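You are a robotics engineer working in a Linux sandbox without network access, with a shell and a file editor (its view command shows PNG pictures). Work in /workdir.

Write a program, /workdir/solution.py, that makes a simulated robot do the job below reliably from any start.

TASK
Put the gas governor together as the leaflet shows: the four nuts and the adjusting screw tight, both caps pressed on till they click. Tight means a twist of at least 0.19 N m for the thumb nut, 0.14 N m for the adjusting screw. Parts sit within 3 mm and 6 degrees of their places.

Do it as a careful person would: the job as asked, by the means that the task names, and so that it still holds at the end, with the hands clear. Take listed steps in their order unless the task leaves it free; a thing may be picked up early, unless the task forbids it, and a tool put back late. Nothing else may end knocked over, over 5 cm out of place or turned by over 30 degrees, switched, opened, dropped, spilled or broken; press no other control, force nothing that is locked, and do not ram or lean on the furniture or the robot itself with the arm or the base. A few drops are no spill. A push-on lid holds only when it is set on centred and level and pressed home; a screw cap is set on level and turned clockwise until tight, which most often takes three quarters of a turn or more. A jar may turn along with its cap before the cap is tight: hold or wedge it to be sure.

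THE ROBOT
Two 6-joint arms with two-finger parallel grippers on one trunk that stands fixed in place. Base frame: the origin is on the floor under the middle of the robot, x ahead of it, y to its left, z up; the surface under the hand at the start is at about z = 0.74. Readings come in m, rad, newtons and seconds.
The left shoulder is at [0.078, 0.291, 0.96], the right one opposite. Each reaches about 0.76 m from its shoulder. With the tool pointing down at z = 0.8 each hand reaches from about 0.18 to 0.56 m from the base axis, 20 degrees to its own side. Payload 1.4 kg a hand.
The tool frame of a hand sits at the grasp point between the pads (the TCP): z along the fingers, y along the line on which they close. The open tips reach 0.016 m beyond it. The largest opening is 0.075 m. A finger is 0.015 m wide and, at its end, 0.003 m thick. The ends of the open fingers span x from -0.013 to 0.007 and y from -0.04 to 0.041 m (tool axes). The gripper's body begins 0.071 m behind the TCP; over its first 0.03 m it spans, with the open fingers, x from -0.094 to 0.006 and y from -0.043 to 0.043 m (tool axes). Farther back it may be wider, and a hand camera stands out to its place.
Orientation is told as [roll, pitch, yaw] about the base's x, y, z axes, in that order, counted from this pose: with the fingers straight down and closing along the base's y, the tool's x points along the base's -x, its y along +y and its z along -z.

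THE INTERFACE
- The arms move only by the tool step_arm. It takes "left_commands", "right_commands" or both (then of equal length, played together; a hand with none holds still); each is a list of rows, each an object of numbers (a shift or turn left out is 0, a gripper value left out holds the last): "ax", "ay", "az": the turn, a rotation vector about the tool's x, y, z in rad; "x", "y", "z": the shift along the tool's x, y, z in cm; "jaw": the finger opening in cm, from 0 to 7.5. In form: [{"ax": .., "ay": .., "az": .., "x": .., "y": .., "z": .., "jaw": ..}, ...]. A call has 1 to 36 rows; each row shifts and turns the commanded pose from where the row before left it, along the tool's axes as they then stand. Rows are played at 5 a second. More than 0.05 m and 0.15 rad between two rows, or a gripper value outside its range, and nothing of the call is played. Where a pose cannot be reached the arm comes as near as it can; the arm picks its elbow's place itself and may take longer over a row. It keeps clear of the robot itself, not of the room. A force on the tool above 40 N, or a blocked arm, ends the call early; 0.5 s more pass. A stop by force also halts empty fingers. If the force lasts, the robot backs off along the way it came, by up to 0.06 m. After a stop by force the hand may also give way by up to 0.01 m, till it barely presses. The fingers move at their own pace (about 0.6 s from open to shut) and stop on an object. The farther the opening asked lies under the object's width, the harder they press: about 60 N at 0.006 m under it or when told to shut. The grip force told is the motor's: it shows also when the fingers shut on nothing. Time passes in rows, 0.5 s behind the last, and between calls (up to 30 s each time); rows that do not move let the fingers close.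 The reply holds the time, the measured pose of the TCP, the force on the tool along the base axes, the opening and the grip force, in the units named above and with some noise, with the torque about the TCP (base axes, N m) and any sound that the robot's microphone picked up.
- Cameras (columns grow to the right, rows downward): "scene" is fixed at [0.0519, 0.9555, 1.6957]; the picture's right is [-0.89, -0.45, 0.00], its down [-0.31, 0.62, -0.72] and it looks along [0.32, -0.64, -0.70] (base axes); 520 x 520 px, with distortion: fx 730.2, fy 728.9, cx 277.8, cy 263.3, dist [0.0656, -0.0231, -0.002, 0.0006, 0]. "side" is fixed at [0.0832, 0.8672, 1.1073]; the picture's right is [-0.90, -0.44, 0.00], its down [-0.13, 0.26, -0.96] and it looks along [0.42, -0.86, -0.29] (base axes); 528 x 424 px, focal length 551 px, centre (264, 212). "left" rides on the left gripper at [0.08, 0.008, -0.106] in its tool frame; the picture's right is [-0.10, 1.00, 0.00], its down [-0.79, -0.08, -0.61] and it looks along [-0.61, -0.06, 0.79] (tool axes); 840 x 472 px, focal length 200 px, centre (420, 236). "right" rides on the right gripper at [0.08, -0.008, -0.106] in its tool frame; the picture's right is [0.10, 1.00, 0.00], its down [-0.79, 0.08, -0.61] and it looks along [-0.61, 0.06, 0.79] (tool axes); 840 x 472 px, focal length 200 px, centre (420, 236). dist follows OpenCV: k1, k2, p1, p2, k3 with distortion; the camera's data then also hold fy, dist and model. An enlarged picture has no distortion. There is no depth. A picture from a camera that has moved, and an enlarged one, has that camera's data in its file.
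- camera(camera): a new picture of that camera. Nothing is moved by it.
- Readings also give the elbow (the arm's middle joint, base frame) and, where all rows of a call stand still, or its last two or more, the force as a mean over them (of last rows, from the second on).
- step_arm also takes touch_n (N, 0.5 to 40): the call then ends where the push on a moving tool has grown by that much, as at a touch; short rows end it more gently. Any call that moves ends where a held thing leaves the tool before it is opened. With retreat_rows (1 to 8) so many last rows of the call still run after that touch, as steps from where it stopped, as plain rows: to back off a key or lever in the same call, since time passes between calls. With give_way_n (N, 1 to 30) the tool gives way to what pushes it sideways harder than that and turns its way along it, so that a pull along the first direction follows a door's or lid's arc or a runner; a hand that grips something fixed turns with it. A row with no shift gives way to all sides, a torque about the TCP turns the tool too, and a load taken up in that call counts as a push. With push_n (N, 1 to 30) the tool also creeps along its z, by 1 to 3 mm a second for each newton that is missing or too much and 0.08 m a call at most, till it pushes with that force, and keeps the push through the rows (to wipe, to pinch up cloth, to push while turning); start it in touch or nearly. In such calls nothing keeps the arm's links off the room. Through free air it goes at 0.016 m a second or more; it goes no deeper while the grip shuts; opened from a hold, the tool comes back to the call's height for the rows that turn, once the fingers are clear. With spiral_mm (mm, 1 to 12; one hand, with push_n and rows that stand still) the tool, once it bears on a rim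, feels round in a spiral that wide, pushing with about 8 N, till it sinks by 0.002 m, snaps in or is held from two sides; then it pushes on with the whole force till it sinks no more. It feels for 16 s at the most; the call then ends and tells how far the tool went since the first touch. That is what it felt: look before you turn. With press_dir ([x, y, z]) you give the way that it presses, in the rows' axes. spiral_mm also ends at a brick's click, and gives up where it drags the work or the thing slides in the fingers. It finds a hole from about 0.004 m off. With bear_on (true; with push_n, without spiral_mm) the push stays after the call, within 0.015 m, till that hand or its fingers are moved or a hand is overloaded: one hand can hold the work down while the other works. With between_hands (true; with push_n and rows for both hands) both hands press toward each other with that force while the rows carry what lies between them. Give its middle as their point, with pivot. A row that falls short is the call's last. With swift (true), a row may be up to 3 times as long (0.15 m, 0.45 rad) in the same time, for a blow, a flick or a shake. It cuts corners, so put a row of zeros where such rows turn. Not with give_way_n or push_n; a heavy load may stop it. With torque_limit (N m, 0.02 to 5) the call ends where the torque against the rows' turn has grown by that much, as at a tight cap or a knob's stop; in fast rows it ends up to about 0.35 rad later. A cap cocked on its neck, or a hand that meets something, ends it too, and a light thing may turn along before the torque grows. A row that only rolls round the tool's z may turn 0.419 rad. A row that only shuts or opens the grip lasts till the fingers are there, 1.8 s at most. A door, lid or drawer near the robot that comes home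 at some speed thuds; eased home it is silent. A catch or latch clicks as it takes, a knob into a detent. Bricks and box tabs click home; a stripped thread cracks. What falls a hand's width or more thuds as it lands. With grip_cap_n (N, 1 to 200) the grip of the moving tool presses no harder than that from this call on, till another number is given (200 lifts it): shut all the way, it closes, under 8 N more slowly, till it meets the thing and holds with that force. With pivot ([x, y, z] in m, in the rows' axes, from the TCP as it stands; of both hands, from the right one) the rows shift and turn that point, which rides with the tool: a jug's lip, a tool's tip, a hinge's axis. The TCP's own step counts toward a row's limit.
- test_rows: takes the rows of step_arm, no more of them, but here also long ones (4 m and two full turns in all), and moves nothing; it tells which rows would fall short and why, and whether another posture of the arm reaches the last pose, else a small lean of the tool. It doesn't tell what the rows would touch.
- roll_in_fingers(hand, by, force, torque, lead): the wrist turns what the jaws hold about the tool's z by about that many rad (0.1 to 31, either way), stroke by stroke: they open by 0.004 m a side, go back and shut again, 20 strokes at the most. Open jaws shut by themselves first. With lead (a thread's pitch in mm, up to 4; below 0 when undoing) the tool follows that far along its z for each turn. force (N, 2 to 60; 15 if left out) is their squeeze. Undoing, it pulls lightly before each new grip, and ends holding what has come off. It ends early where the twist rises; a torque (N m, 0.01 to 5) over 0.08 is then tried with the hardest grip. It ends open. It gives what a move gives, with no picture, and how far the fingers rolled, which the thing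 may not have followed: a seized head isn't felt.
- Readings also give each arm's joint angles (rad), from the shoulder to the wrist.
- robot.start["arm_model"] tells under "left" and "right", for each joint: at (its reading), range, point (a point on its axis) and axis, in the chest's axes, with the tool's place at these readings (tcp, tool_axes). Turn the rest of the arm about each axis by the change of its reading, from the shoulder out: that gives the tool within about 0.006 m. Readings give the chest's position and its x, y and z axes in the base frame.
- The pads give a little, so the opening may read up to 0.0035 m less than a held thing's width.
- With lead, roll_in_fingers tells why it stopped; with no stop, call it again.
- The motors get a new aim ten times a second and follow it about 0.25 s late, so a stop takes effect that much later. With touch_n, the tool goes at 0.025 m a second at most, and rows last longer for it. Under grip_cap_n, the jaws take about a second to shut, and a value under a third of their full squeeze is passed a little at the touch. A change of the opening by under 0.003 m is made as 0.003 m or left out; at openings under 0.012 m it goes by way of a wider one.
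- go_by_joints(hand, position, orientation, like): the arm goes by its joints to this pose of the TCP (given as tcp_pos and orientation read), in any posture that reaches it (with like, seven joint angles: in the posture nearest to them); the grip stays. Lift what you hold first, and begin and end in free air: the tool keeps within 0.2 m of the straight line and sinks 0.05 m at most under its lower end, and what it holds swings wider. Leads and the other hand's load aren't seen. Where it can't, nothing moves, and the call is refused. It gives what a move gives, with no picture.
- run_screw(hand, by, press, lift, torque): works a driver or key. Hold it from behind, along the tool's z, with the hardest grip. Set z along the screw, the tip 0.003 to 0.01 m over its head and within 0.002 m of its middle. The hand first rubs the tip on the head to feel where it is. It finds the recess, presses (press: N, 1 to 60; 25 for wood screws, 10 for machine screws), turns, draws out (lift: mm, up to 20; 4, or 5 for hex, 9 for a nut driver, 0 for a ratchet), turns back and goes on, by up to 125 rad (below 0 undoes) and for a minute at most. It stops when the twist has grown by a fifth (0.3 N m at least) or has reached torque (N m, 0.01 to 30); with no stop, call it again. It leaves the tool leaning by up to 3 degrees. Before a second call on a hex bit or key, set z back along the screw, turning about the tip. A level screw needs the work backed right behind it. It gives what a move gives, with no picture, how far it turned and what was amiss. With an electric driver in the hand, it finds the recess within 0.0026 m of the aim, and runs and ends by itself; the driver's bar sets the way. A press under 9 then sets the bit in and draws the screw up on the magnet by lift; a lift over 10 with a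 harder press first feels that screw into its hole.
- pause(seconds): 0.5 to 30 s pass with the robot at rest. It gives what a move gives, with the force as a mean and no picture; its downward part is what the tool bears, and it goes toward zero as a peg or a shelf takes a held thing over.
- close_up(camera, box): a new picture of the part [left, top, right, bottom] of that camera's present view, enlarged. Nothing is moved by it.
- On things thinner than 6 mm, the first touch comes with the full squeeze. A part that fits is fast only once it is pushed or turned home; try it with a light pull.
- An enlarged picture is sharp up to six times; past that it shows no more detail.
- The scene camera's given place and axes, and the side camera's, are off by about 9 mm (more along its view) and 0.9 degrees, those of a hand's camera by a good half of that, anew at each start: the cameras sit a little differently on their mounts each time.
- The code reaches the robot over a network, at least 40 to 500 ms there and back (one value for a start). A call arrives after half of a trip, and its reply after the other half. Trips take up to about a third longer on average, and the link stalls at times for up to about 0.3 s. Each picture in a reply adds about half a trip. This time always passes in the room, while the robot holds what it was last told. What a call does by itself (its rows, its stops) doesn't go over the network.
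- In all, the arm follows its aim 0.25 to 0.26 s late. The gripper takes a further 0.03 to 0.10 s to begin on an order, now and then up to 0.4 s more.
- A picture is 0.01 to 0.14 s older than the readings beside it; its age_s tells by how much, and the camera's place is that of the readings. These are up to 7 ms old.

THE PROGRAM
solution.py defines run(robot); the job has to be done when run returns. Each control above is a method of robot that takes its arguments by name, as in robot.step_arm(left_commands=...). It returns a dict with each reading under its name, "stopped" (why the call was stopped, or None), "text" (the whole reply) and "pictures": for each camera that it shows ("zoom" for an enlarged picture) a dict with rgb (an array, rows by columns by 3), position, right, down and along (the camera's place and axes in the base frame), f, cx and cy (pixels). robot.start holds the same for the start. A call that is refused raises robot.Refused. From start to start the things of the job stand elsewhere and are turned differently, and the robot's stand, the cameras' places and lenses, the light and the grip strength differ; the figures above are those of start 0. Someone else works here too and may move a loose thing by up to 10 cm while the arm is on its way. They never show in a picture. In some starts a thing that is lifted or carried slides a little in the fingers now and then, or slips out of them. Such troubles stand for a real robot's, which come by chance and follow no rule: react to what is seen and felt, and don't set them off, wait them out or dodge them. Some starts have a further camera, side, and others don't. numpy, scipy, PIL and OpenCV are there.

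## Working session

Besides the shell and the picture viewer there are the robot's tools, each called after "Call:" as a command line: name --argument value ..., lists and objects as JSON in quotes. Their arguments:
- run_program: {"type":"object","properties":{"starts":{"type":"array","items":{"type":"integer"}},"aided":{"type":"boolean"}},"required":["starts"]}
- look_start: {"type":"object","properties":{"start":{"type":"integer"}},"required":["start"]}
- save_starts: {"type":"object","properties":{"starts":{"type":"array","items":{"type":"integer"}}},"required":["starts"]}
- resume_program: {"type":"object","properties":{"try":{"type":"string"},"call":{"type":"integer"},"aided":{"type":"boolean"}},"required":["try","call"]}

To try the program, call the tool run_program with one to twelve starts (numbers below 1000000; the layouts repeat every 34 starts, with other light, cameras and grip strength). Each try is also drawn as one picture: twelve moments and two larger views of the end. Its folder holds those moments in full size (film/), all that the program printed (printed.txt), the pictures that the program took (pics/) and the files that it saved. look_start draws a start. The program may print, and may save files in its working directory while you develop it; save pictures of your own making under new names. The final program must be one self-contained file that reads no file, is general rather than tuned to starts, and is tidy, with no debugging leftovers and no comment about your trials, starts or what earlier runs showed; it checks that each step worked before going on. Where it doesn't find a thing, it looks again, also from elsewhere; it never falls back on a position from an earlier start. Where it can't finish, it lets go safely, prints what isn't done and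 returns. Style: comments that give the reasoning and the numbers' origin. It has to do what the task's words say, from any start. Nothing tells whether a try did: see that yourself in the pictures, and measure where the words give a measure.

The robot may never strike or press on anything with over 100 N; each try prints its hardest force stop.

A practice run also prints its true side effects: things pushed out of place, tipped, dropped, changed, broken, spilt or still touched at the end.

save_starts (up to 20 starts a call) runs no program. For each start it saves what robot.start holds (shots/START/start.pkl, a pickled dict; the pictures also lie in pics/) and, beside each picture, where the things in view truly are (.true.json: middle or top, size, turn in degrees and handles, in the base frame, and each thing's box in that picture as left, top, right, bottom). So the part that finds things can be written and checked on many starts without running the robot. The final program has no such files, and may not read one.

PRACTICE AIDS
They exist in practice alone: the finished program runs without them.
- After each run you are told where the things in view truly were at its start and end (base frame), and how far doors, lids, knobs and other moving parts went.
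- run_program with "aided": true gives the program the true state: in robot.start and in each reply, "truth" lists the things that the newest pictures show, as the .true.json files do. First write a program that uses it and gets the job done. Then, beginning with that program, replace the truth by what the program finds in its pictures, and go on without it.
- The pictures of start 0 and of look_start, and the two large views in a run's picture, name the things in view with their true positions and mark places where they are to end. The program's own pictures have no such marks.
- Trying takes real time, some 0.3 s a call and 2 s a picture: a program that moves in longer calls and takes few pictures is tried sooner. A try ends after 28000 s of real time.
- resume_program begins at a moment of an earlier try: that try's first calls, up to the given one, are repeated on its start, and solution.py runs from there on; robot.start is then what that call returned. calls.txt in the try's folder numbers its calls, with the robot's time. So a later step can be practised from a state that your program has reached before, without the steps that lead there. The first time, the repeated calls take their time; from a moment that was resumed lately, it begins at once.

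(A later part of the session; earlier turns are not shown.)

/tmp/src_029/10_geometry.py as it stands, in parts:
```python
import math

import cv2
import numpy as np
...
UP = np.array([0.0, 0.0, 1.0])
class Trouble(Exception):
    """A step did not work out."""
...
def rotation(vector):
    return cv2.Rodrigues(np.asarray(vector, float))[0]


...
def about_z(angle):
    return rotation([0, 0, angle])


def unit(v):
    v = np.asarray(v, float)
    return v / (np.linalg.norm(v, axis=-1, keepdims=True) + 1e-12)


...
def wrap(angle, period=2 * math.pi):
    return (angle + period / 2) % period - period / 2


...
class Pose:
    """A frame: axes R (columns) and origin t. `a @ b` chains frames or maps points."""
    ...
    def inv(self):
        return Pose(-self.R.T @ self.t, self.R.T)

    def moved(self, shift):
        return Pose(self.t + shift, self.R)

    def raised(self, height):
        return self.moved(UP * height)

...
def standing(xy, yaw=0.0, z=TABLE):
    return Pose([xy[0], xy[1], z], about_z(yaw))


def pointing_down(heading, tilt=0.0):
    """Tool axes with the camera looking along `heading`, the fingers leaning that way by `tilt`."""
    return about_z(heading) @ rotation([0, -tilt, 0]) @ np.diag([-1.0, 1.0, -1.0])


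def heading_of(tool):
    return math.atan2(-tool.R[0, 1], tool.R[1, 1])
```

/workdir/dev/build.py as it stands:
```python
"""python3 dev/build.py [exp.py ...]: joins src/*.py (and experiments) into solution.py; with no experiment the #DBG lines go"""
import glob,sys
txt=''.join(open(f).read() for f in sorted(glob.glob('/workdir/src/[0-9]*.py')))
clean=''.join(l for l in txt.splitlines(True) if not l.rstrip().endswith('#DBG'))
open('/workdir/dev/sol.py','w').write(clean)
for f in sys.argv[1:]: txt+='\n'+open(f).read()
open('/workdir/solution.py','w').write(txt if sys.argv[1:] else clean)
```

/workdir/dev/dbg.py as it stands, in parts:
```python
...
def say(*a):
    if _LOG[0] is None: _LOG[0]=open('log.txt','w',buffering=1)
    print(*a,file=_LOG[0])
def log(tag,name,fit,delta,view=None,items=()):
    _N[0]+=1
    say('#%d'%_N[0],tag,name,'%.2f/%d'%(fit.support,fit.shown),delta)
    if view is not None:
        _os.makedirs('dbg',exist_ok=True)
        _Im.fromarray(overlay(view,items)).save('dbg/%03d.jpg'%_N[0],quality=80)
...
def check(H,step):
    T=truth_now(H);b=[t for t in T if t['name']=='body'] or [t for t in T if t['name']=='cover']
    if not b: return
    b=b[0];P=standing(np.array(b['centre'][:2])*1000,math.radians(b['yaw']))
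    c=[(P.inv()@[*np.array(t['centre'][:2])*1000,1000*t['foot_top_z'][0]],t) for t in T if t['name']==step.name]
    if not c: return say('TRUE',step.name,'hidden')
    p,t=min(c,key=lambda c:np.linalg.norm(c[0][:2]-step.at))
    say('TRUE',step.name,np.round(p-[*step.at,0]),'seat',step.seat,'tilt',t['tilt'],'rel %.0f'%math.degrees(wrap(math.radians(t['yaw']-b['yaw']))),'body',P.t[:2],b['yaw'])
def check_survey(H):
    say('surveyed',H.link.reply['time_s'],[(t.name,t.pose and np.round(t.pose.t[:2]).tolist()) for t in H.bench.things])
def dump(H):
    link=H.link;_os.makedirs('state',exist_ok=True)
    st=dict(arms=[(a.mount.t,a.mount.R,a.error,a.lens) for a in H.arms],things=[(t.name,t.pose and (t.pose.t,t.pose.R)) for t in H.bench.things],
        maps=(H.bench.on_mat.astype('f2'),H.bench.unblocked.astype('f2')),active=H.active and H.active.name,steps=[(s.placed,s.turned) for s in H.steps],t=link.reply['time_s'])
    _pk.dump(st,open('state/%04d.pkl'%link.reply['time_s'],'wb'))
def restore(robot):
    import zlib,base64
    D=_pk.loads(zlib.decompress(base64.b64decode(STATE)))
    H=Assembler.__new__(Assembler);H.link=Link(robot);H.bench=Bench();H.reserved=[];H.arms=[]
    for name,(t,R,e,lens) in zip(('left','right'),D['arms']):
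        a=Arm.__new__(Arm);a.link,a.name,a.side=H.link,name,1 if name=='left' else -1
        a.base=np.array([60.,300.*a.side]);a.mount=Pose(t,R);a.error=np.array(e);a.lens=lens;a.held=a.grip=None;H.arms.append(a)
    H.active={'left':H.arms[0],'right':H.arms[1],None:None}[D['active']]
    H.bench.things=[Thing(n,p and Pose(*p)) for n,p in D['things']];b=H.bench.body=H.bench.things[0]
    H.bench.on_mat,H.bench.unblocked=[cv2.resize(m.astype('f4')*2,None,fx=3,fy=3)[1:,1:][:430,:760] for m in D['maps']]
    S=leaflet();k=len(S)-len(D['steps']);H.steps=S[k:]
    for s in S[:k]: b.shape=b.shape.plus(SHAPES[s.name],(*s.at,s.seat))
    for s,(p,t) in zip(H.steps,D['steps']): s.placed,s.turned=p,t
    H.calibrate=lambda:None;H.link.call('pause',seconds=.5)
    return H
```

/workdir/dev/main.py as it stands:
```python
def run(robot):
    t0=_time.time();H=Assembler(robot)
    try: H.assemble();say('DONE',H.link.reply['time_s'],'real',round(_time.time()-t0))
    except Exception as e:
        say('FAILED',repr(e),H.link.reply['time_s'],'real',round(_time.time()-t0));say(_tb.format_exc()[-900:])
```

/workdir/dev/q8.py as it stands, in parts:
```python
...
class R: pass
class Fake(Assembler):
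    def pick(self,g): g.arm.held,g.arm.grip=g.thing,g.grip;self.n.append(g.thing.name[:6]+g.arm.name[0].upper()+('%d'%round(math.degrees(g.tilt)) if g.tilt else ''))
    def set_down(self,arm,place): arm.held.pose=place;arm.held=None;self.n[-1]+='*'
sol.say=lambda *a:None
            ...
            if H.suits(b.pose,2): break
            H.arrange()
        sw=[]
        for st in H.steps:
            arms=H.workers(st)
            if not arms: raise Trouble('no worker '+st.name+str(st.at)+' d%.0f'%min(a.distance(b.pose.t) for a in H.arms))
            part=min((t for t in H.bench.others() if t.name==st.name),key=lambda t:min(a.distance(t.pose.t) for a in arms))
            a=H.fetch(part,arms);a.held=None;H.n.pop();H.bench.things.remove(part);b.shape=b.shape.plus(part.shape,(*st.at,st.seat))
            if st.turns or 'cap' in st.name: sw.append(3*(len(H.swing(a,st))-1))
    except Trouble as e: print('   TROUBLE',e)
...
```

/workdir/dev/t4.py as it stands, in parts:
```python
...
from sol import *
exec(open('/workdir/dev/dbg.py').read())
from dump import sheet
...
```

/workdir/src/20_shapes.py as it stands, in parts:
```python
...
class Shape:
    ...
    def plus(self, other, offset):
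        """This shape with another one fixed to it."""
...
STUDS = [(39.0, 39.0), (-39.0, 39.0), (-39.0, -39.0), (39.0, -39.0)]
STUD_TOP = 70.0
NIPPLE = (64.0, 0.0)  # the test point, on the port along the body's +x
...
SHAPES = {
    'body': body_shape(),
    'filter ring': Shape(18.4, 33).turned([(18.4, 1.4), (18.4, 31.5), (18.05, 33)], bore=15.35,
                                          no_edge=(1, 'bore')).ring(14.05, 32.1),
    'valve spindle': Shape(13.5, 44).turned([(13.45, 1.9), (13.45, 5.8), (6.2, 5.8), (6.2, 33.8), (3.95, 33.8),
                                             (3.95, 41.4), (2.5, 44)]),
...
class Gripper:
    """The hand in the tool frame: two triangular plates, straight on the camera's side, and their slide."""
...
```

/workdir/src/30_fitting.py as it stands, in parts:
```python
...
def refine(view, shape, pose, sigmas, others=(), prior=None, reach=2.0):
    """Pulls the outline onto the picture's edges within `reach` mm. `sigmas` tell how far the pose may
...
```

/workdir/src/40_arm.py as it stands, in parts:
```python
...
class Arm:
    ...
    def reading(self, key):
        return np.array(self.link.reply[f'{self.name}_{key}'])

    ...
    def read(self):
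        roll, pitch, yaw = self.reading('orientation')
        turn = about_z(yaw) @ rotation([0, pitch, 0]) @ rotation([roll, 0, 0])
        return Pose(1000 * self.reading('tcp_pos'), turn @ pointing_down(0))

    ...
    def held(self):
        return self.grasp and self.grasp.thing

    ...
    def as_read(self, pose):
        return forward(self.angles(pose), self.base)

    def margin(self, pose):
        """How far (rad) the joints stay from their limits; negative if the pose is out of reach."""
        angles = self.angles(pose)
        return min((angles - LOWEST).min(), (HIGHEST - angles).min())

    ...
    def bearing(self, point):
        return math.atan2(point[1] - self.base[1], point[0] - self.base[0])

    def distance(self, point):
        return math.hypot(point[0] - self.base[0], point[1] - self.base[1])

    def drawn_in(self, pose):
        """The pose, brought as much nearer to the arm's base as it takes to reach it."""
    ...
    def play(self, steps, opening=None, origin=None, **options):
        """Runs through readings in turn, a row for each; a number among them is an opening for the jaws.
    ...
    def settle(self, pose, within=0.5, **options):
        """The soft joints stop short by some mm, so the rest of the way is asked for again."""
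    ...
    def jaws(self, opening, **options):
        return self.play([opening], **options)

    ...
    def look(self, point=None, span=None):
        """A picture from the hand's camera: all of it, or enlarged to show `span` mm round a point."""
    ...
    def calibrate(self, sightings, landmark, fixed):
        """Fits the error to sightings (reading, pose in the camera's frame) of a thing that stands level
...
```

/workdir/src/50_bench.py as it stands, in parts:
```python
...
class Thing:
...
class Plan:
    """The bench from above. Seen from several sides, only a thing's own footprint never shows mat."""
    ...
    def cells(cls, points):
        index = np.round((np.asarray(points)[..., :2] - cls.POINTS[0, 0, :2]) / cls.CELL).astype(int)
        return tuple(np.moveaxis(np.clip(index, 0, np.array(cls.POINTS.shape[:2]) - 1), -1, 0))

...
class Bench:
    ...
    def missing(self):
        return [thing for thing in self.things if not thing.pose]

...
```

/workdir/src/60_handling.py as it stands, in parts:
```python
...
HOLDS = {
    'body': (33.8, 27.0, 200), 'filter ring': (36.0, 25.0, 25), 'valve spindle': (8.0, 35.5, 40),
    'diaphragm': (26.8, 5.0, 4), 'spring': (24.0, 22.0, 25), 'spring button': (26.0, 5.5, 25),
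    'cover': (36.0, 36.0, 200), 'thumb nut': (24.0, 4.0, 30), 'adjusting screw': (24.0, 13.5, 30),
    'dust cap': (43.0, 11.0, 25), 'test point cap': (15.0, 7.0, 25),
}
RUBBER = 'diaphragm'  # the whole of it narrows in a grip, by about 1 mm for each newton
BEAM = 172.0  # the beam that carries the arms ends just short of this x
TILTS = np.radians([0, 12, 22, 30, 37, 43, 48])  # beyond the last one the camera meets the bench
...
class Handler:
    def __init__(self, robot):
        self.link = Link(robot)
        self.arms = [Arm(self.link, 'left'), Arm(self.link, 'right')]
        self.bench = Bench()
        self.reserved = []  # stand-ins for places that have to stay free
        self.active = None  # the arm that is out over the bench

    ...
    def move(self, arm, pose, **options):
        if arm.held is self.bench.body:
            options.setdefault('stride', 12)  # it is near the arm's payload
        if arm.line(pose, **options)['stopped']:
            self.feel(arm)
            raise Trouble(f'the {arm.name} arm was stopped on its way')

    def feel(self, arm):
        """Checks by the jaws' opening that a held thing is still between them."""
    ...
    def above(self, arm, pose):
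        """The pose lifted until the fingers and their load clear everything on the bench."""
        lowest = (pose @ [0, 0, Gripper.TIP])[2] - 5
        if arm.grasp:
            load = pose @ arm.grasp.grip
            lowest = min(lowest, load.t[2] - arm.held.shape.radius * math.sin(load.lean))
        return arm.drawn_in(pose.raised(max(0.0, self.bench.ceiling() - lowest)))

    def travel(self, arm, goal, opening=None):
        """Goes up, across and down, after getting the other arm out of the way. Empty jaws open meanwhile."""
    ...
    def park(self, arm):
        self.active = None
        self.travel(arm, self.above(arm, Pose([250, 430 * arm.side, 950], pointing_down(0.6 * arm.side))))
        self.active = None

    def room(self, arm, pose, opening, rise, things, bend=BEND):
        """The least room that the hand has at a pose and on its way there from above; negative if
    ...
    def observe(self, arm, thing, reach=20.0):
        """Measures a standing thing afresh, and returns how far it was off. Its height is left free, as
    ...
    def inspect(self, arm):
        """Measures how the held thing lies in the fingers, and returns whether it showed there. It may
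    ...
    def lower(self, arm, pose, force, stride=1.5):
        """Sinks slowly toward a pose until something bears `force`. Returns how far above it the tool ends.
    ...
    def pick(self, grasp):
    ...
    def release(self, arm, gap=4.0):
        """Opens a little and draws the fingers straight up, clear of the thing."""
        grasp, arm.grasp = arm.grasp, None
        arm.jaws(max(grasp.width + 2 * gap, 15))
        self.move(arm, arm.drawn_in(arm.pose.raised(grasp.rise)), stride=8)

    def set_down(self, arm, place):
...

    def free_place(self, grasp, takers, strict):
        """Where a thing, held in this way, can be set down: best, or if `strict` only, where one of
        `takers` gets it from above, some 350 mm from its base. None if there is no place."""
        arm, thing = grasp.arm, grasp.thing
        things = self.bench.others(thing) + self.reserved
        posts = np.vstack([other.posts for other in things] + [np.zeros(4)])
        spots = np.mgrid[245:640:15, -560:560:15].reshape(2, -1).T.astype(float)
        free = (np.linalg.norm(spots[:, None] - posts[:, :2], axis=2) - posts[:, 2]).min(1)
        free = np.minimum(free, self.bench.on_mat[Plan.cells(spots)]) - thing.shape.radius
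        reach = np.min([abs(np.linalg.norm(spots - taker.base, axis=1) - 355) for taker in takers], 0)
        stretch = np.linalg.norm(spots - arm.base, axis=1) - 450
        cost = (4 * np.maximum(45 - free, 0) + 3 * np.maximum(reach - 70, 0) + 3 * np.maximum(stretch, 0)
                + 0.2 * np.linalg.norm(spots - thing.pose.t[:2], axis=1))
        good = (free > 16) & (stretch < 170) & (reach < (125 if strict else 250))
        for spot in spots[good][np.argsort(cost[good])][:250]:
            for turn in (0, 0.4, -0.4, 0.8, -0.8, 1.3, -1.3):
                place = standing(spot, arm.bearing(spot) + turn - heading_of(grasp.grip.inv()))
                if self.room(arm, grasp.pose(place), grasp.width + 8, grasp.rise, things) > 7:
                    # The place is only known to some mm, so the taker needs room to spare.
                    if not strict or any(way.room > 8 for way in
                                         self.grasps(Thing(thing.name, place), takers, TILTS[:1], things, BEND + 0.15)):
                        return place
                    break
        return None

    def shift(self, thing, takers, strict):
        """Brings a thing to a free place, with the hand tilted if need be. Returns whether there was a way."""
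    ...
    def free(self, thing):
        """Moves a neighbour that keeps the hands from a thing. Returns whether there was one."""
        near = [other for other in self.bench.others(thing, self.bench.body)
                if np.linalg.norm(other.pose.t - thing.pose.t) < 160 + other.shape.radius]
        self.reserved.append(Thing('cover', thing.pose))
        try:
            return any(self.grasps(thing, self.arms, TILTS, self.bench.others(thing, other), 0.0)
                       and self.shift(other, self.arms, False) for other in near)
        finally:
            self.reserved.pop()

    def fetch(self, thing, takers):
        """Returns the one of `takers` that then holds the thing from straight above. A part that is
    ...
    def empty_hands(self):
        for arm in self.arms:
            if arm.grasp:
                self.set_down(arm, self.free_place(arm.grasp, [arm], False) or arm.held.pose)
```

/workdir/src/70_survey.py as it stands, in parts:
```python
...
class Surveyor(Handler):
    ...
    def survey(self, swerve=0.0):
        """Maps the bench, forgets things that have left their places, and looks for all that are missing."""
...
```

```bash
cd /workdir && grep -h "^twists" runs/029_start7/log.txt | tail -8 | cut -c1-170; cat > src/80_assembly.py <<'EOF'


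# ---------------------------------------------------------------- putting it together

class Step:
    """A part and its place in the governor. Heights are those of its foot, in the body's frame: `entry`
    where it could first touch, `rest` where it is let go, `seat` where it ends."""

    def __init__(self, name, entry, rest, seat, at=(0, 0), turns=0, tips=None, twist=0.0):
        self.name, self.shape, self.width = name, SHAPES[name], HOLDS[name][0]
        self.entry, self.rest, self.seat, self.at = entry, rest, seat, at
        self.thread, self.twist = 2 * math.pi * turns, twist  # the turn till it seats, and the twist to end with
        self.tips = tips or rest + HOLDS[name][1]  # how low the fingertips get
        self.headings = 10 if turns else 2  # the hand should have more than these, 3 degrees apart
        self.placed = False
        self.turned = 0.0

    @property
    def height(self):
        """Where the placed part should be by now."""
        return np.interp(self.turned, [0, self.thread], [self.rest, self.seat]) if self.thread else self.seat


def leaflet():
    """The steps in the leaflet's order; the nuts go crosswise, so that the diaphragm is clamped evenly.
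    The twists are the task's plus 0.11 N m, twice the friction in the wrist's reading."""
    return [Step('filter ring', 39, 17, 12),  # the fingers do not fit into the bore; it drops the last bit
            Step('valve spindle', 45, 12, 12), Step('diaphragm', 70, 70, 46), Step('spring', 65.5, 60, 60),
            Step('spring button', 98, 93, 93), Step('cover', 108, 48, 48),
            *[Step('thumb nut', 70, 60, 54, STUDS[k], turns=6, tips=59.5, twist=0.30) for k in (0, 2, 1, 3)],
            Step('adjusting screw', 118.5, 113, 108, turns=3, tips=125.5, twist=0.25),
            Step('test point cap', 54, 46, 43, NIPPLE), Step('dust cap', 133, 114, 111)]


class Assembler(Surveyor):
    def __init__(self, robot):
        super().__init__(robot)
        self.steps = leaflet()  # those still to do
        self.built = self.bench.body.shape  # the governor as the finished steps left it

    # where to work

    def hand_at(self, step, heading, tips, site=None):
        return Pose((site or self.bench.body.pose) @ [*step.at, tips + Gripper.TIP], pointing_down(heading))

    def hover(self, arm, step, heading):
        return arm.drawn_in(self.hand_at(step, heading, step.rest + step.shape.height + 14))

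    def swing(self, arm, step, site=None):
        """The longest run of headings, clockwise, at which this hand has room for a step."""
        site = site or self.bench.body.pose
        # Off the middle, the hand's back has to miss the cover's tube.
        things = [Thing('cover', site.raised(48))] if any(step.at) else []
        longest = run = []
        for heading in arm.bearing(site.t) + np.radians(np.arange(126, -127, -3)):
            pose = self.hand_at(step, heading, step.tips, site)
            run = run + [heading] if self.room(arm, pose, step.width + 8, step.entry - step.rest + 10, things) > 3.5 else []
            longest = max(longest, run, key=len)
        return longest

    def workers(self, step):
        """The arms that can do a step, each with its swing. A cramped one is left out if the other is not."""
        swings = {arm: self.swing(arm, step) for arm in self.arms}
        most = max(map(len, swings.values()))
        if most <= step.headings / 2:
            raise Trouble(f'no hand has room to fit the {step.name}')
        least = max(min(step.headings, most - 1), 0.4 * most if any(step.at) else 0)
        return {arm: swing for arm, swing in swings.items() if len(swing) > least}

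    def suits(self, site, spare):
        """Whether all steps can be done there, with `spare` more headings than they should have."""
        return all(any(len(self.swing(arm, step, site)) > step.headings + spare for arm in self.arms)
                   for step in reversed(self.steps))

    def sites(self):
        """Likely poses for the governor, each with the things that stand in the way. Those that take
        the fewest things moved or passed from arm to arm come first."""
        body, bench = self.bench.body, self.bench
        parts = bench.others(body)
        places = np.array([part.pose.t[:2] for part in parts]).reshape(-1, 2)
        radii = np.array([part.shape.radius for part in parts])
        found = []
        for spot in np.mgrid[300:460:12, -500:501:12].reshape(2, -1).T.astype(float):
            near = [arm for arm in self.arms if arm.distance(spot) < 435]
            if bench.on_mat[Plan.cells(spot)] < 85 or bench.unblocked[Plan.cells(spot)] < 165:
                continue
            far = np.all([np.linalg.norm(places - arm.base, axis=1) > 470 for arm in near], 0)
            # An arm cannot turn a nut that points straight at it. So a side faces the arm that works
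            # alone, or the middle between the two; the nipple faces neither.
            facings = [arm.bearing(spot) for arm in near if 300 < arm.distance(spot) < 395] + [0.0] * (len(near) > 1)
            for yaw in [facing + k * math.pi / 2 for facing in facings for k in (0, 1, -1)]:
                posts = Thing('body', standing(spot, yaw)).posts
                if (standing(spot, yaw) @ np.insert(STUDS, 2, 0, 1))[:, 0].min() < BEAM + 95:
                    continue
                gaps = (np.linalg.norm(places[:, None] - posts[:, :2], axis=2) - posts[:, 2]).min(1) - radii
                cost = ((far | (gaps < 24)).sum() + np.clip(45 - gaps, 0, 21).sum() / 60
                        + np.linalg.norm(spot - body.pose.t[:2]) / 300)
                found.append((cost, standing(spot, yaw), [part for part, gap in zip(parts, gaps) if gap < 24]))
        return [site[1:] for site in sorted(found, key=lambda site: site[0])]

    def arrange(self):
        """Takes one step toward a better site: moves a part out of its way, or else the body onto it.
        Returns whether there was any such step."""
        body = self.bench.body
        grasps = self.grasps(body, self.arms, TILTS, self.bench.others(body), 0.0)[:40]
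        fast = set()  # parts for which no other place was found
        for site, in_the_way in self.sites():
            things = self.bench.others(body, *in_the_way)
            grasp = next((grasp for grasp in grasps if fast.isdisjoint(in_the_way)
                          and self.room(grasp.arm, grasp.pose(site), grasp.width + 8, grasp.rise, things) > 7), None)
            if grasp and self.suits(site, 4):
                say('site', site.t, round(math.degrees(site.yaw)), grasp.arm.name, round(math.degrees(grasp.tilt)), round(grasp.width), [t.name for t in in_the_way])  #DBG
                if not in_the_way:
                    self.pick(grasp)
                    self.set_down(grasp.arm, site)
                    return True
                with self.keeping_free(Thing('body', site)):
                    if self.shift(in_the_way[0], [min(self.arms, key=lambda arm: arm.distance(site.t))], False):
                        return True
                fast.add(in_the_way[0])
        return self.shift(body, self.arms, True) or self.free(body)

    # setting parts in

    def note(self, step, placed):
        step.placed = placed
        self.bench.body.shape = self.built.plus(step.shape, (*step.at, step.height)) if placed else self.built

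    def set_in(self, arm, step, heading):
        """Lowers the held part to where it rests in the governor, and lets go."""
        body, grasp = self.bench.body, arm.grasp

        def tool(height):
            yaw = heading - heading_of(grasp.grip.inv())
            if step.shape.symmetry:
                yaw += wrap(body.pose.yaw - yaw, step.shape.symmetry)
            return grasp.pose(Pose(body.pose @ [*step.at, height], about_z(yaw)))

        # A square part hides the governor, which is then measured from 110 mm to the side.
        aside = np.zeros(3)
        if step.shape.symmetry:
            aside = max((110 * side * tool(0).R[:, 1] for side in (1, -1)),
                        key=lambda shift: min(arm.margin(tool(step.entry + 8).moved(shift)), 0.1) + shift[0] / 5000)
        for _ in range(3):
            self.travel(arm, self.above(arm, tool(step.entry + 8).moved(aside)))
            self.inspect(arm)
            self.observe(arm, body)
            self.travel(arm, tool(step.entry + 9))
            self.inspect(arm)
            if step.name == RUBBER:
                return self.slide_on(arm, step, tool)
            for _ in range(3):
                arm.settle(tool(step.entry + 5), 0.7)
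                if step.shape.symmetry or self.observe(arm, body, 6) < 0.7:
                    break
            high = self.lower(arm, tool(step.rest - 3), 5) - 3
            say('ends', step.name, (body.pose.inv() @ arm.pose @ grasp.grip).t, step.rest)  #DBG
            if high > 3:
                # The fits leave half a mm of play, and the arm comes to rest up to twice that off.
                arm.play([arm.read] * 36, push_n=6, spiral_mm=3, press_dir=[float(v) for v in -UP @ arm.read.R])
                high = arm.pose.t[2] - tool(step.rest).t[2]
                say('spiral', step.name, (body.pose.inv() @ arm.pose @ grasp.grip).t, step.rest)  #DBG
            self.feel(arm)
            # Heights are known to 3 mm. A part that is caught stays higher by the depth of its fit.
            if high < min(0.6 * (step.entry - step.rest), 6):
                self.note(step, True)
                return self.release(arm, 3)
            self.move(arm, tool(step.entry + 9), stride=4)
        raise Trouble(f'the {step.name} does not go in')

    def slide_on(self, arm, step, tool):
        """Even the lightest grip narrows the diaphragm too much for the studs. So it is laid on their tips,
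        4 mm off, and slid by its hub until its four holes take them together and it drops."""
        ahead = unit(tool(0).R[:, 0] * [1, 1, 0])
        arm.settle(tool(step.rest + 5).moved(-4 * ahead))
        self.lower(arm, tool(step.rest - 3).moved(-4 * ahead), 3)
        self.feel(arm)
        hub, arm.grasp = arm.pose @ arm.grasp.grip, None
        self.note(step, True)
        arm.play([step.width + 8] + [arm.read] * 3)
        # The shut fingers start 3.6 mm behind the hub, halfway up it, and go 6 mm past the mark.
        behind = Pose(hub.t + (9 + Gripper.TIP) * UP - 23 * ahead, pointing_down(heading_of(arm.pose)))
        self.move(arm, arm.pose.raised(4), stride=4)
        arm.settle(behind, 0.7, stride=8)
        arm.jaws(0, grip_cap_n=10)
        self.move(arm, behind.moved(14 * ahead), stride=1)
        self.move(arm, arm.pose.raised(20), stride=8)
        check(self, step)  #DBG

    def press(self, arm, step, heading, force):
        """Pushes on the middle of a part's top with the shut fingertips. Returns how high over its seat
        that leaves it. The arm gives by up to 1 mm for each newton, so it is sent that much deeper."""
        top, deeper = step.shape.height, 2 + force
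        arm.jaws(0, grip_cap_n=10)
        arm.settle(self.hand_at(step, heading, step.rest + top + 6), 0.7)
        high = self.lower(arm, self.hand_at(step, heading, step.seat + top - deeper), force) - deeper
        say('pressed', step.name, force, round(high, 1))  #DBG
        self.move(arm, self.hover(arm, step, heading), stride=12)
        arm.jaws(step.width + 8)
        return high

    # checking

    def sight(self, arm, step):
        """The best fit of a placed part among the ways it could lie: at any height from its seat to where
        it enters, and for a square one also tipped, with one side caught on the studs."""
        body, shape = self.bench.body, step.shape
        self.observe(arm, body, 10)
        view = arm.look(body.pose @ [*step.at, step.seat + shape.height / 2], shape.size + 12)
        poses = [Pose([*step.at, height]) for height in np.arange(step.seat, step.entry + 2, 2.0)]
        if shape.symmetry:
            poses += [Pose([0, 0, (step.seat + STUD_TOP) / 2], rotation(about_z(k * math.pi / 4) @ [0.2, 0, 0]))
                      for k in range(8)]
        others = [(self.built, body.pose)]
        fits = [refine(view, shape, body.pose @ pose, [0.8, 0.8, 3, 0.05, 0.05, 0.02], others, reach=1.2)
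                for pose in poses]
        fit = max(fits, key=lambda fit: fit.support * (fit.shown > 20))
        log('sight', step.name, fit, np.r_[(body.pose.inv() @ fit.pose).t, step.height, math.degrees(fit.pose.lean)], view, [(shape, fit.pose, others)])  #DBG
        return fit

    def misplaced(self, arm, step, swing):
        """Looks at a placed part, from up to three sides. Returns its pose if no picture shows it where
        it should be and one shows it higher; if it shows in none, what the fingers felt stands."""
        check(self, step)  #DBG
        wrong = None
        for heading in (None, swing[len(swing) // 4], swing[3 * len(swing) // 4]):
            if heading is not None:
                self.move(arm, self.hover(arm, step, heading))
            fit = self.sight(arm, step)
            if fit.support > 0.35:
                pose = self.bench.body.pose.inv() @ fit.pose
                if pose.t[2] < step.height + 3.5 and pose.lean < 0.1:
                    return None
                wrong = fit.pose
        return wrong

    def take_back(self, step, pose):
        """Makes a badly placed part a loose thing again, so that the step starts over."""
        self.note(step, False)
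        self.bench.things.append(Thing(step.name, pose))
        raise Trouble(f'the {step.name} does not sit right')

    # threads

    def turn(self, arm, rows, **options):
        reply = arm.play(rows, **options)
        if reply['stopped']:
            raise Trouble('the hand was stopped while it turned')
        return reply[f'{arm.name}_moment'][2]

    def reach_for(self, arm, step, heading):
        """Brings the open fingers round a nut or the screw, wherever the turning has left the governor."""
        self.note(step, True)
        self.observe(arm, self.bench.body, 6)
        if arm.settle(self.hand_at(step, heading, step.tips), 0.7, stride=6)['stopped']:
            raise Trouble(f'the fingers were stopped on their way to the {step.name}')

    def run_down(self, arm, step, swing):
        """Spins a nut or the screw down, as many turns as its thread is long. The grip is so light that
        the pads slip before the governor does."""
        arm.jaws(step.width + 8, grip_cap_n=18)
        while step.turned < step.thread:
            self.reach_for(arm, step, swing[0])
            rows, goal = [], min(step.thread, step.turned + 12)
            while step.turned < goal:
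                angle = min(swing[0] - swing[-1], step.thread - step.turned + 0.1)
                path = [arm.as_read(self.hand_at(step, heading, step.tips))
                        for heading in np.linspace(swing[0], swing[0] - angle, math.ceil(angle / 0.4) + 1)]
                # The arm lags by a row, so each way ends with a row that stands still.
                stroke = [step.width - 2.5, *path[1:], path[-1], step.width + 8, *path[-2::-1], path[0]]
                if len(rows + stroke) > 36:
                    self.turn(arm, rows, swift=True)
                    rows = []
                rows += stroke
                step.turned += angle - 0.035  # less the wrist's play
            self.turn(arm, rows, swift=True)

    def tighten(self, arm, step, swing):
        """Turns on in steps of 0.1 rad with the hardest grip until the wrist feels the twist, for a turn at
        most. The hand aims 8 mm low, which presses the governor onto the mat so that it does not turn along."""
        headings = np.arange(swing[0], max(swing[-1], swing[0] - 1.6) - 0.01, -0.1)
        for _ in range(math.ceil(7 / (headings[0] - headings[-1]))):
            self.reach_for(arm, step, swing[0])
            arm.jaws(0, grip_cap_n=200)
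            if abs(arm.opening - step.width) > 4:
                raise Trouble(f'the {step.name} is not between the fingers')
            path = [arm.as_read(self.hand_at(step, heading, step.tips - 8)) for heading in headings]
            self.turn(arm, [path[0]] * 4)
            twists = [0.0]
            for before, after in zip(path, path[1:]):
                twists.append(self.turn(arm, [after] * 4, origin=before))
                # The reading has 0.05 N m of noise, so the one before has to bear it out, unless it is far over.
                tight = twists[-1] > step.twist + np.clip(2 * step.twist - 0.1 - sum(twists[-2:]), 0, 0.1)
                if tight:
                    break
            say('twists', np.array(twists))  #DBG
            arm.play([after.raised(8)] * 3, opening=step.width + 8, origin=after)
            if tight:
                return True
        return False

    def screw_down(self, arm, step, swing):
        self.move(arm, self.hover(arm, step, swing[0]))
        try:
            self.run_down(arm, step, swing)
            check(self, step)  #DBG
            tight = self.tighten(arm, step, swing)
        finally:
            arm.jaws(step.width + 8)
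        self.move(arm, self.hover(arm, step, heading_of(arm.pose)), stride=8)
        if not tight:
            step.turned = step.thread / 2
            raise Trouble(f'the {step.name} does not get tight')
        if self.misplaced(arm, step, swing):
            raise Trouble(f'the {step.name} jams before it is down')

    # the job

    def parts_for(self, step):
        return [thing for thing in self.bench.others() if thing.name == step.name]

    def ready(self, step):
        return bool(self.bench.body.pose and (step.placed or self.parts_for(step)))

    def do(self, step):
        swings = self.workers(step)
        if step.placed:
            arm = max(swings, key=lambda arm: len(swings[arm]))
        else:
            part = min(self.parts_for(step), key=lambda part: min(arm.distance(part.pose.t) for arm in swings))
            arm = self.fetch(part, list(swings))
        swing = swings[arm]
        heading = swing[len(swing) // 2]
        if step.placed:
            self.travel(arm, self.above(arm, self.hover(arm, step, heading)), step.width + 8)
            self.observe(arm, self.bench.body)
            self.move(arm, self.hover(arm, step, heading))
        else:
            self.link.heard = ''
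            self.set_in(arm, step, heading)
        # Caught on the studs, the diaphragm's hub stays 11 mm high or more.
        if step.name == RUBBER and self.press(arm, step, heading, 5) > 5.5:
            self.take_back(step, self.sight(arm, step).pose)
        if step.name.endswith('cap'):
            for force in (10, 16, 24):
                self.press(arm, step, heading, force)
                if 'snap' in self.link.heard:
                    break
            else:
                self.take_back(step, self.sight(arm, step).pose)
        wrong = not step.turned and self.misplaced(arm, step, swing)
        if wrong:
            self.take_back(step, wrong)
        if step.thread:
            self.screw_down(arm, step, swing)
        self.note(step, True)
        self.built = self.bench.body.shape

    def assemble(self):
        """Works through the steps. After trouble it takes stock and tries again, five times for each step."""
        self.calibrate()
        troubles = 0
        while self.steps:
            step = self.steps[0]
            try:
                for swerve in (0, 0.2, -0.2) if troubles or not self.ready(step) else ():
                    if self.bench.missing():
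                        self.survey(swerve)
                        check_survey(self)  #DBG
                if not self.ready(step):
                    troubles = math.inf
                    raise Trouble('not found: ' + ', '.join(thing.name for thing in self.bench.missing()))
                self.empty_hands()
                dump(self)  #DBG
                # Only the bare body can be lifted.
                for _ in range(10 if self.bench.body.shape is SHAPES['body'] else 0):
                    if self.suits(self.bench.body.pose, 2) or not self.arrange():
                        break
                    dump(self)  #DBG
                say('STEP', step.name, self.link.reply['time_s'])  #DBG
                self.do(step)
                self.steps, troubles = self.steps[1:], 0
            except Trouble as trouble:
                say('TROUBLE', trouble, self.link.reply['time_s'])  #DBG
                troubles += 1
                if troubles > 5:
                    raise

    def leave(self):
        """Stands whatever is still in the fingers on the bench, and takes both hands clear."""
        for _ in range(3):
            try:
                self.empty_hands()
                for arm in sorted(self.arms, key=lambda arm: arm is not self.active):
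                    self.park(arm)
                return
            except Trouble as trouble:
                print(f'While clearing the hands: {trouble}.')


def run(robot):
    assembler = Assembler(robot)
    try:
        assembler.assemble()
    except Trouble as trouble:
        print(f'Stopped: {trouble}.')
    assembler.leave()
    left = ', '.join(step.name for step in assembler.steps)
    print(f'Not done: {left}.' if left else 'The governor is put together.')
EOF
python3 - <<'EOF'
import re
p='/workdir/src/60_handling.py';s=open(p).read()
s=s.replace('''        self.reserved.append(Thing('cover', thing.pose))
        try:
            return any(self.grasps(thing, self.arms, TILTS, self.bench.others(thing, other), 0.0)
                       and self.shift(other, self.arms, False) for other in near)
        finally:
            self.reserved.pop()
''','''        with self.keeping_free(Thing('cover', thing.pose)):
            return any(self.grasps(thing, self.arms, TILTS, self.bench.others(thing, other), 0.0)
                       and self.shift(other, self.arms, False) for other in near)
''')
s=s.replace('''    def free_place(self, grasp, takers, strict):''','''    @contextmanager
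    def keeping_free(self, stand_in):
        """Meanwhile nothing is set down where this thing would stand."""
        self.reserved.append(stand_in)
        try:
            yield
        finally:
            self.reserved.pop()

    def free_place(self, grasp, takers, strict):''')
s=s.replace("        self.reserved = []  # stand-ins for places that have to stay free\n","        self.reserved = []\n")
open(p,'w').write(s)
p='/workdir/src/10_geometry.py';s=open(p).read()
s=s.replace("import math\n","import math\nfrom contextlib import contextmanager\n")
open(p,'w').write(s)
p='/workdir/dev/dbg.py';s=open(p).read()
s=s.replace("a.held=a.grip=None","a.grasp=None")
s=s.replace("b=H.bench.body=H.bench.things[0]","b=H.bench.body=[t for t in H.bench.things if t.name=='body'][0]")
s=s.replace("    for s,(p,t) in zip(H.steps,D['steps']): s.placed,s.turned=p,t\n","    H.built=b.shape\n    for s,(p,t) in zip(H.steps,D['steps']): s.placed,s.turned=p,t\n    H.note(H.steps[0],H.steps[0].placed)\n")
open(p,'w').write(s)
open('/workdir/dev/main.py','w').write('''def run(robot):
    t0=_time.time();H=Assembler(robot)
    try: H.assemble();say('DONE',H.link.reply['time_s'],'real',round(_time.time()-t0))
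    except Exception as e:
        say('FAILED',repr(e),H.link.reply['time_s'],'real',round(_time.time()-t0));say(_tb.format_exc()[-900:])
    H.leave()
''')
p='/workdir/dev/q8.py';s=open(p).read()
s=s.replace("def pick(self,g): g.arm.held,g.arm.grip=g.thing,g.grip;","def pick(self,g): g.arm.grasp=g;self.bench.things.remove(g.thing);")
s=s.replace("arm.held.pose=place;arm.held=None;","arm.held.pose=place;self.bench.things.append(arm.held);arm.grasp=None;")
s=s.replace("            H.arrange()\n","            if not H.arrange(): print('   no arrange');break\n")
s=s.replace("arms=H.workers(st)","arms=list(H.workers(st))")
s=s.replace("a.held=None;H.n.pop();H.bench.things.remove(part);","a.grasp=None;H.n.pop();")
s=s.replace("st.turns","st.thread")
open(p,'w').write(s)
EOF
python3 dev/build.py dev/dbg.py dev/main.py && cd dev && (python3 q8.py 0 > /tmp/q0.txt 2>&1 & python3 q8.py 1 > /tmp/q1.txt 2>&1; wait; cat /tmp/q0.txt /tmp/q1.txt)
```

```text
twists [0.00 0.32 0.36]
twists [0.00 0.02 0.04 0.01 0.02 0.02 0.00 0.01 0.01 0.00]
twists [ 0.00 -0.01  0.04 -0.01 -0.03 -0.02  0.00  0.03  0.01  0.00]
twists [0.00 0.00 0.04 0.02 0.02 0.03 0.05 0.12 0.13 0.00]
twists [0.00 0.23 0.28 0.30]
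twists [0.00 0.01 0.05 0.03 0.05 0.04 0.04 0.04 0.02 0.05 0.04 0.07 0.09 0.17 0.22 0.30 0.00]
twists [0.00 0.23 0.26 0.28 0.26 0.15 0.15 0.28 0.31]
twists [0.00 0.13 0.18 0.24 0.27]
0 [500. 113.] -> [360. 280.] 86 bodyL* coverR* thumb L30* thumb L37* thumb R12* dust cR* [57, 132, 57, 132, 246, 36, 246] 3s
2 [487. 187.] -> [312.  52.] -90 filterL* bodyL* coverL22* [132, 60, 102, 60, 240, 36, 240] 5s
4 [441. 260.] -> [441. 260.] -91 valve L22* coverL30* thumb R* thumb L30* thumb R22* adjustR37* [135, 54, 135, 63, 240, 36, 240] 2s
6 [506. 139.] -> [312.  52.] 0 bodyL* thumb L22* thumb L37* adjustR48* test pL48* [102, 60, 60, 132, 240, 36, 240] 4s
8 [400. 416.] -> [396. 412.] 18 bodyL* diaphrL30* coverR* thumb L30* dust cR* [132, 57, 57, 132, 240, 36, 240] 3s
10 [503.  26.] -> [336.  16.] 0 thumb R* bodyL12* springL30* thumb R* [102, 105, 108, 99, 240, 36, 240] 5s
12 [656.  26.] -> [360.   4.] 0 coverR* thumb L* bodyR48* valve L22* thumb R30* adjustR43* test pR48* dust cR30* [102, 102, 102, 102, 240, 9, 240] 6s
14 [602. 126.] -> [336. -32.] 0 diaphrR* bodyL30* springR22* coverR22* thumb R48* thumb R48* [135, 108, 102, 105, 240, 36, 240] 6s
16 [575. -30.] -> [336.  28.] -90 diaphrR* bodyR30* springL43* springL30* thumb R* thumb R* adjustR30* [99, 108, 102, 102, 240, 36, 240] 6s
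18 [513. 154.] -> [312.  52.] -90 thumb L* bodyL* thumb L30* thumb R30* [132, 60, 102, 60, 240, 36, 240] 5s
1 [393. 178.] -> [393. 178.] 1 coverR22* thumb L30* dust cL43* [126, 78, 36, 132, 240, 36, 240] 2s
3 [286. 168.] -> [336. 172.] -25 bodyL* dust cR* [132, 57, 57, 132, 246, 36, 246] 4s
5 [550. -53.] -> [312. -44.] 90 thumb R* thumb R* bodyR* diaphrL22* thumb R* thumb R30* test pL* [60, 102, 60, 132, 240, 36, 240] 6s
7 [400. 222.] -> [400. 222.] 82 filterR* coverR* thumb L22* thumb R* thumb R12* thumb R12* dust cR* [54, 135, 63, 135, 240, 36, 240] 3s
9 [471. 348.] -> [312.  52.] -90 diaphrR* bodyL* filterL30* springL30* springL30* thumb R22* [93, 60, 102, 60, 240, 36, 240] 5s
11 [ 538. -130.] -> [324.  -8.] 90 thumb R* bodyR12* thumb R* thumb R22* adjustR30* dust cL30* [105, 99, 108, 132, 240, 36, 240] 5s
13 [478. 166.] -> [432. 196.] -16 bodyL* coverR22* adjustL37* dust cR12* [132, 57, 57, 132, 240, 36, 240] 3s
15 [ 541. -294.] -> [360.  -8.] 0 coverR22* thumb L* bodyR* springL22* test pL12* dust cR30* [102, 105, 102, 105, 240, 27, 240] 5s
17 [533.  63.] -> [360.  -8.] 0 springL* thumb L* bodyL12* filterR22* valve L22* springL22* thumb R* thumb R22* test pL* [102, 105, 102, 105, 240, 27, 240] 6s
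19 [498. -71.] -> [360.  -8.] 0 thumb R* bodyR* valve R22* springL30* thumb R* thumb R30* test pL12* [102, 105, 102, 105, 240, 27, 240] 5s
```

```bash
cd /workdir && python3 - <<'EOF'
p='/workdir/src/80_assembly.py';s=open(p).read()
s=s.replace("tight = twists[-1] > step.twist + np.clip(2 * step.twist - 0.1 - sum(twists[-2:]), 0, 0.1)","tight = twists[-1] > step.twist + (0 if twists[-2] > step.twist - 0.1 else 0.1)")
open(p,'w').write(s)
EOF
python3 dev/build.py dev/dbg.py dev/main.py && python3 -c "import solution"
```

```text
(no output)
```

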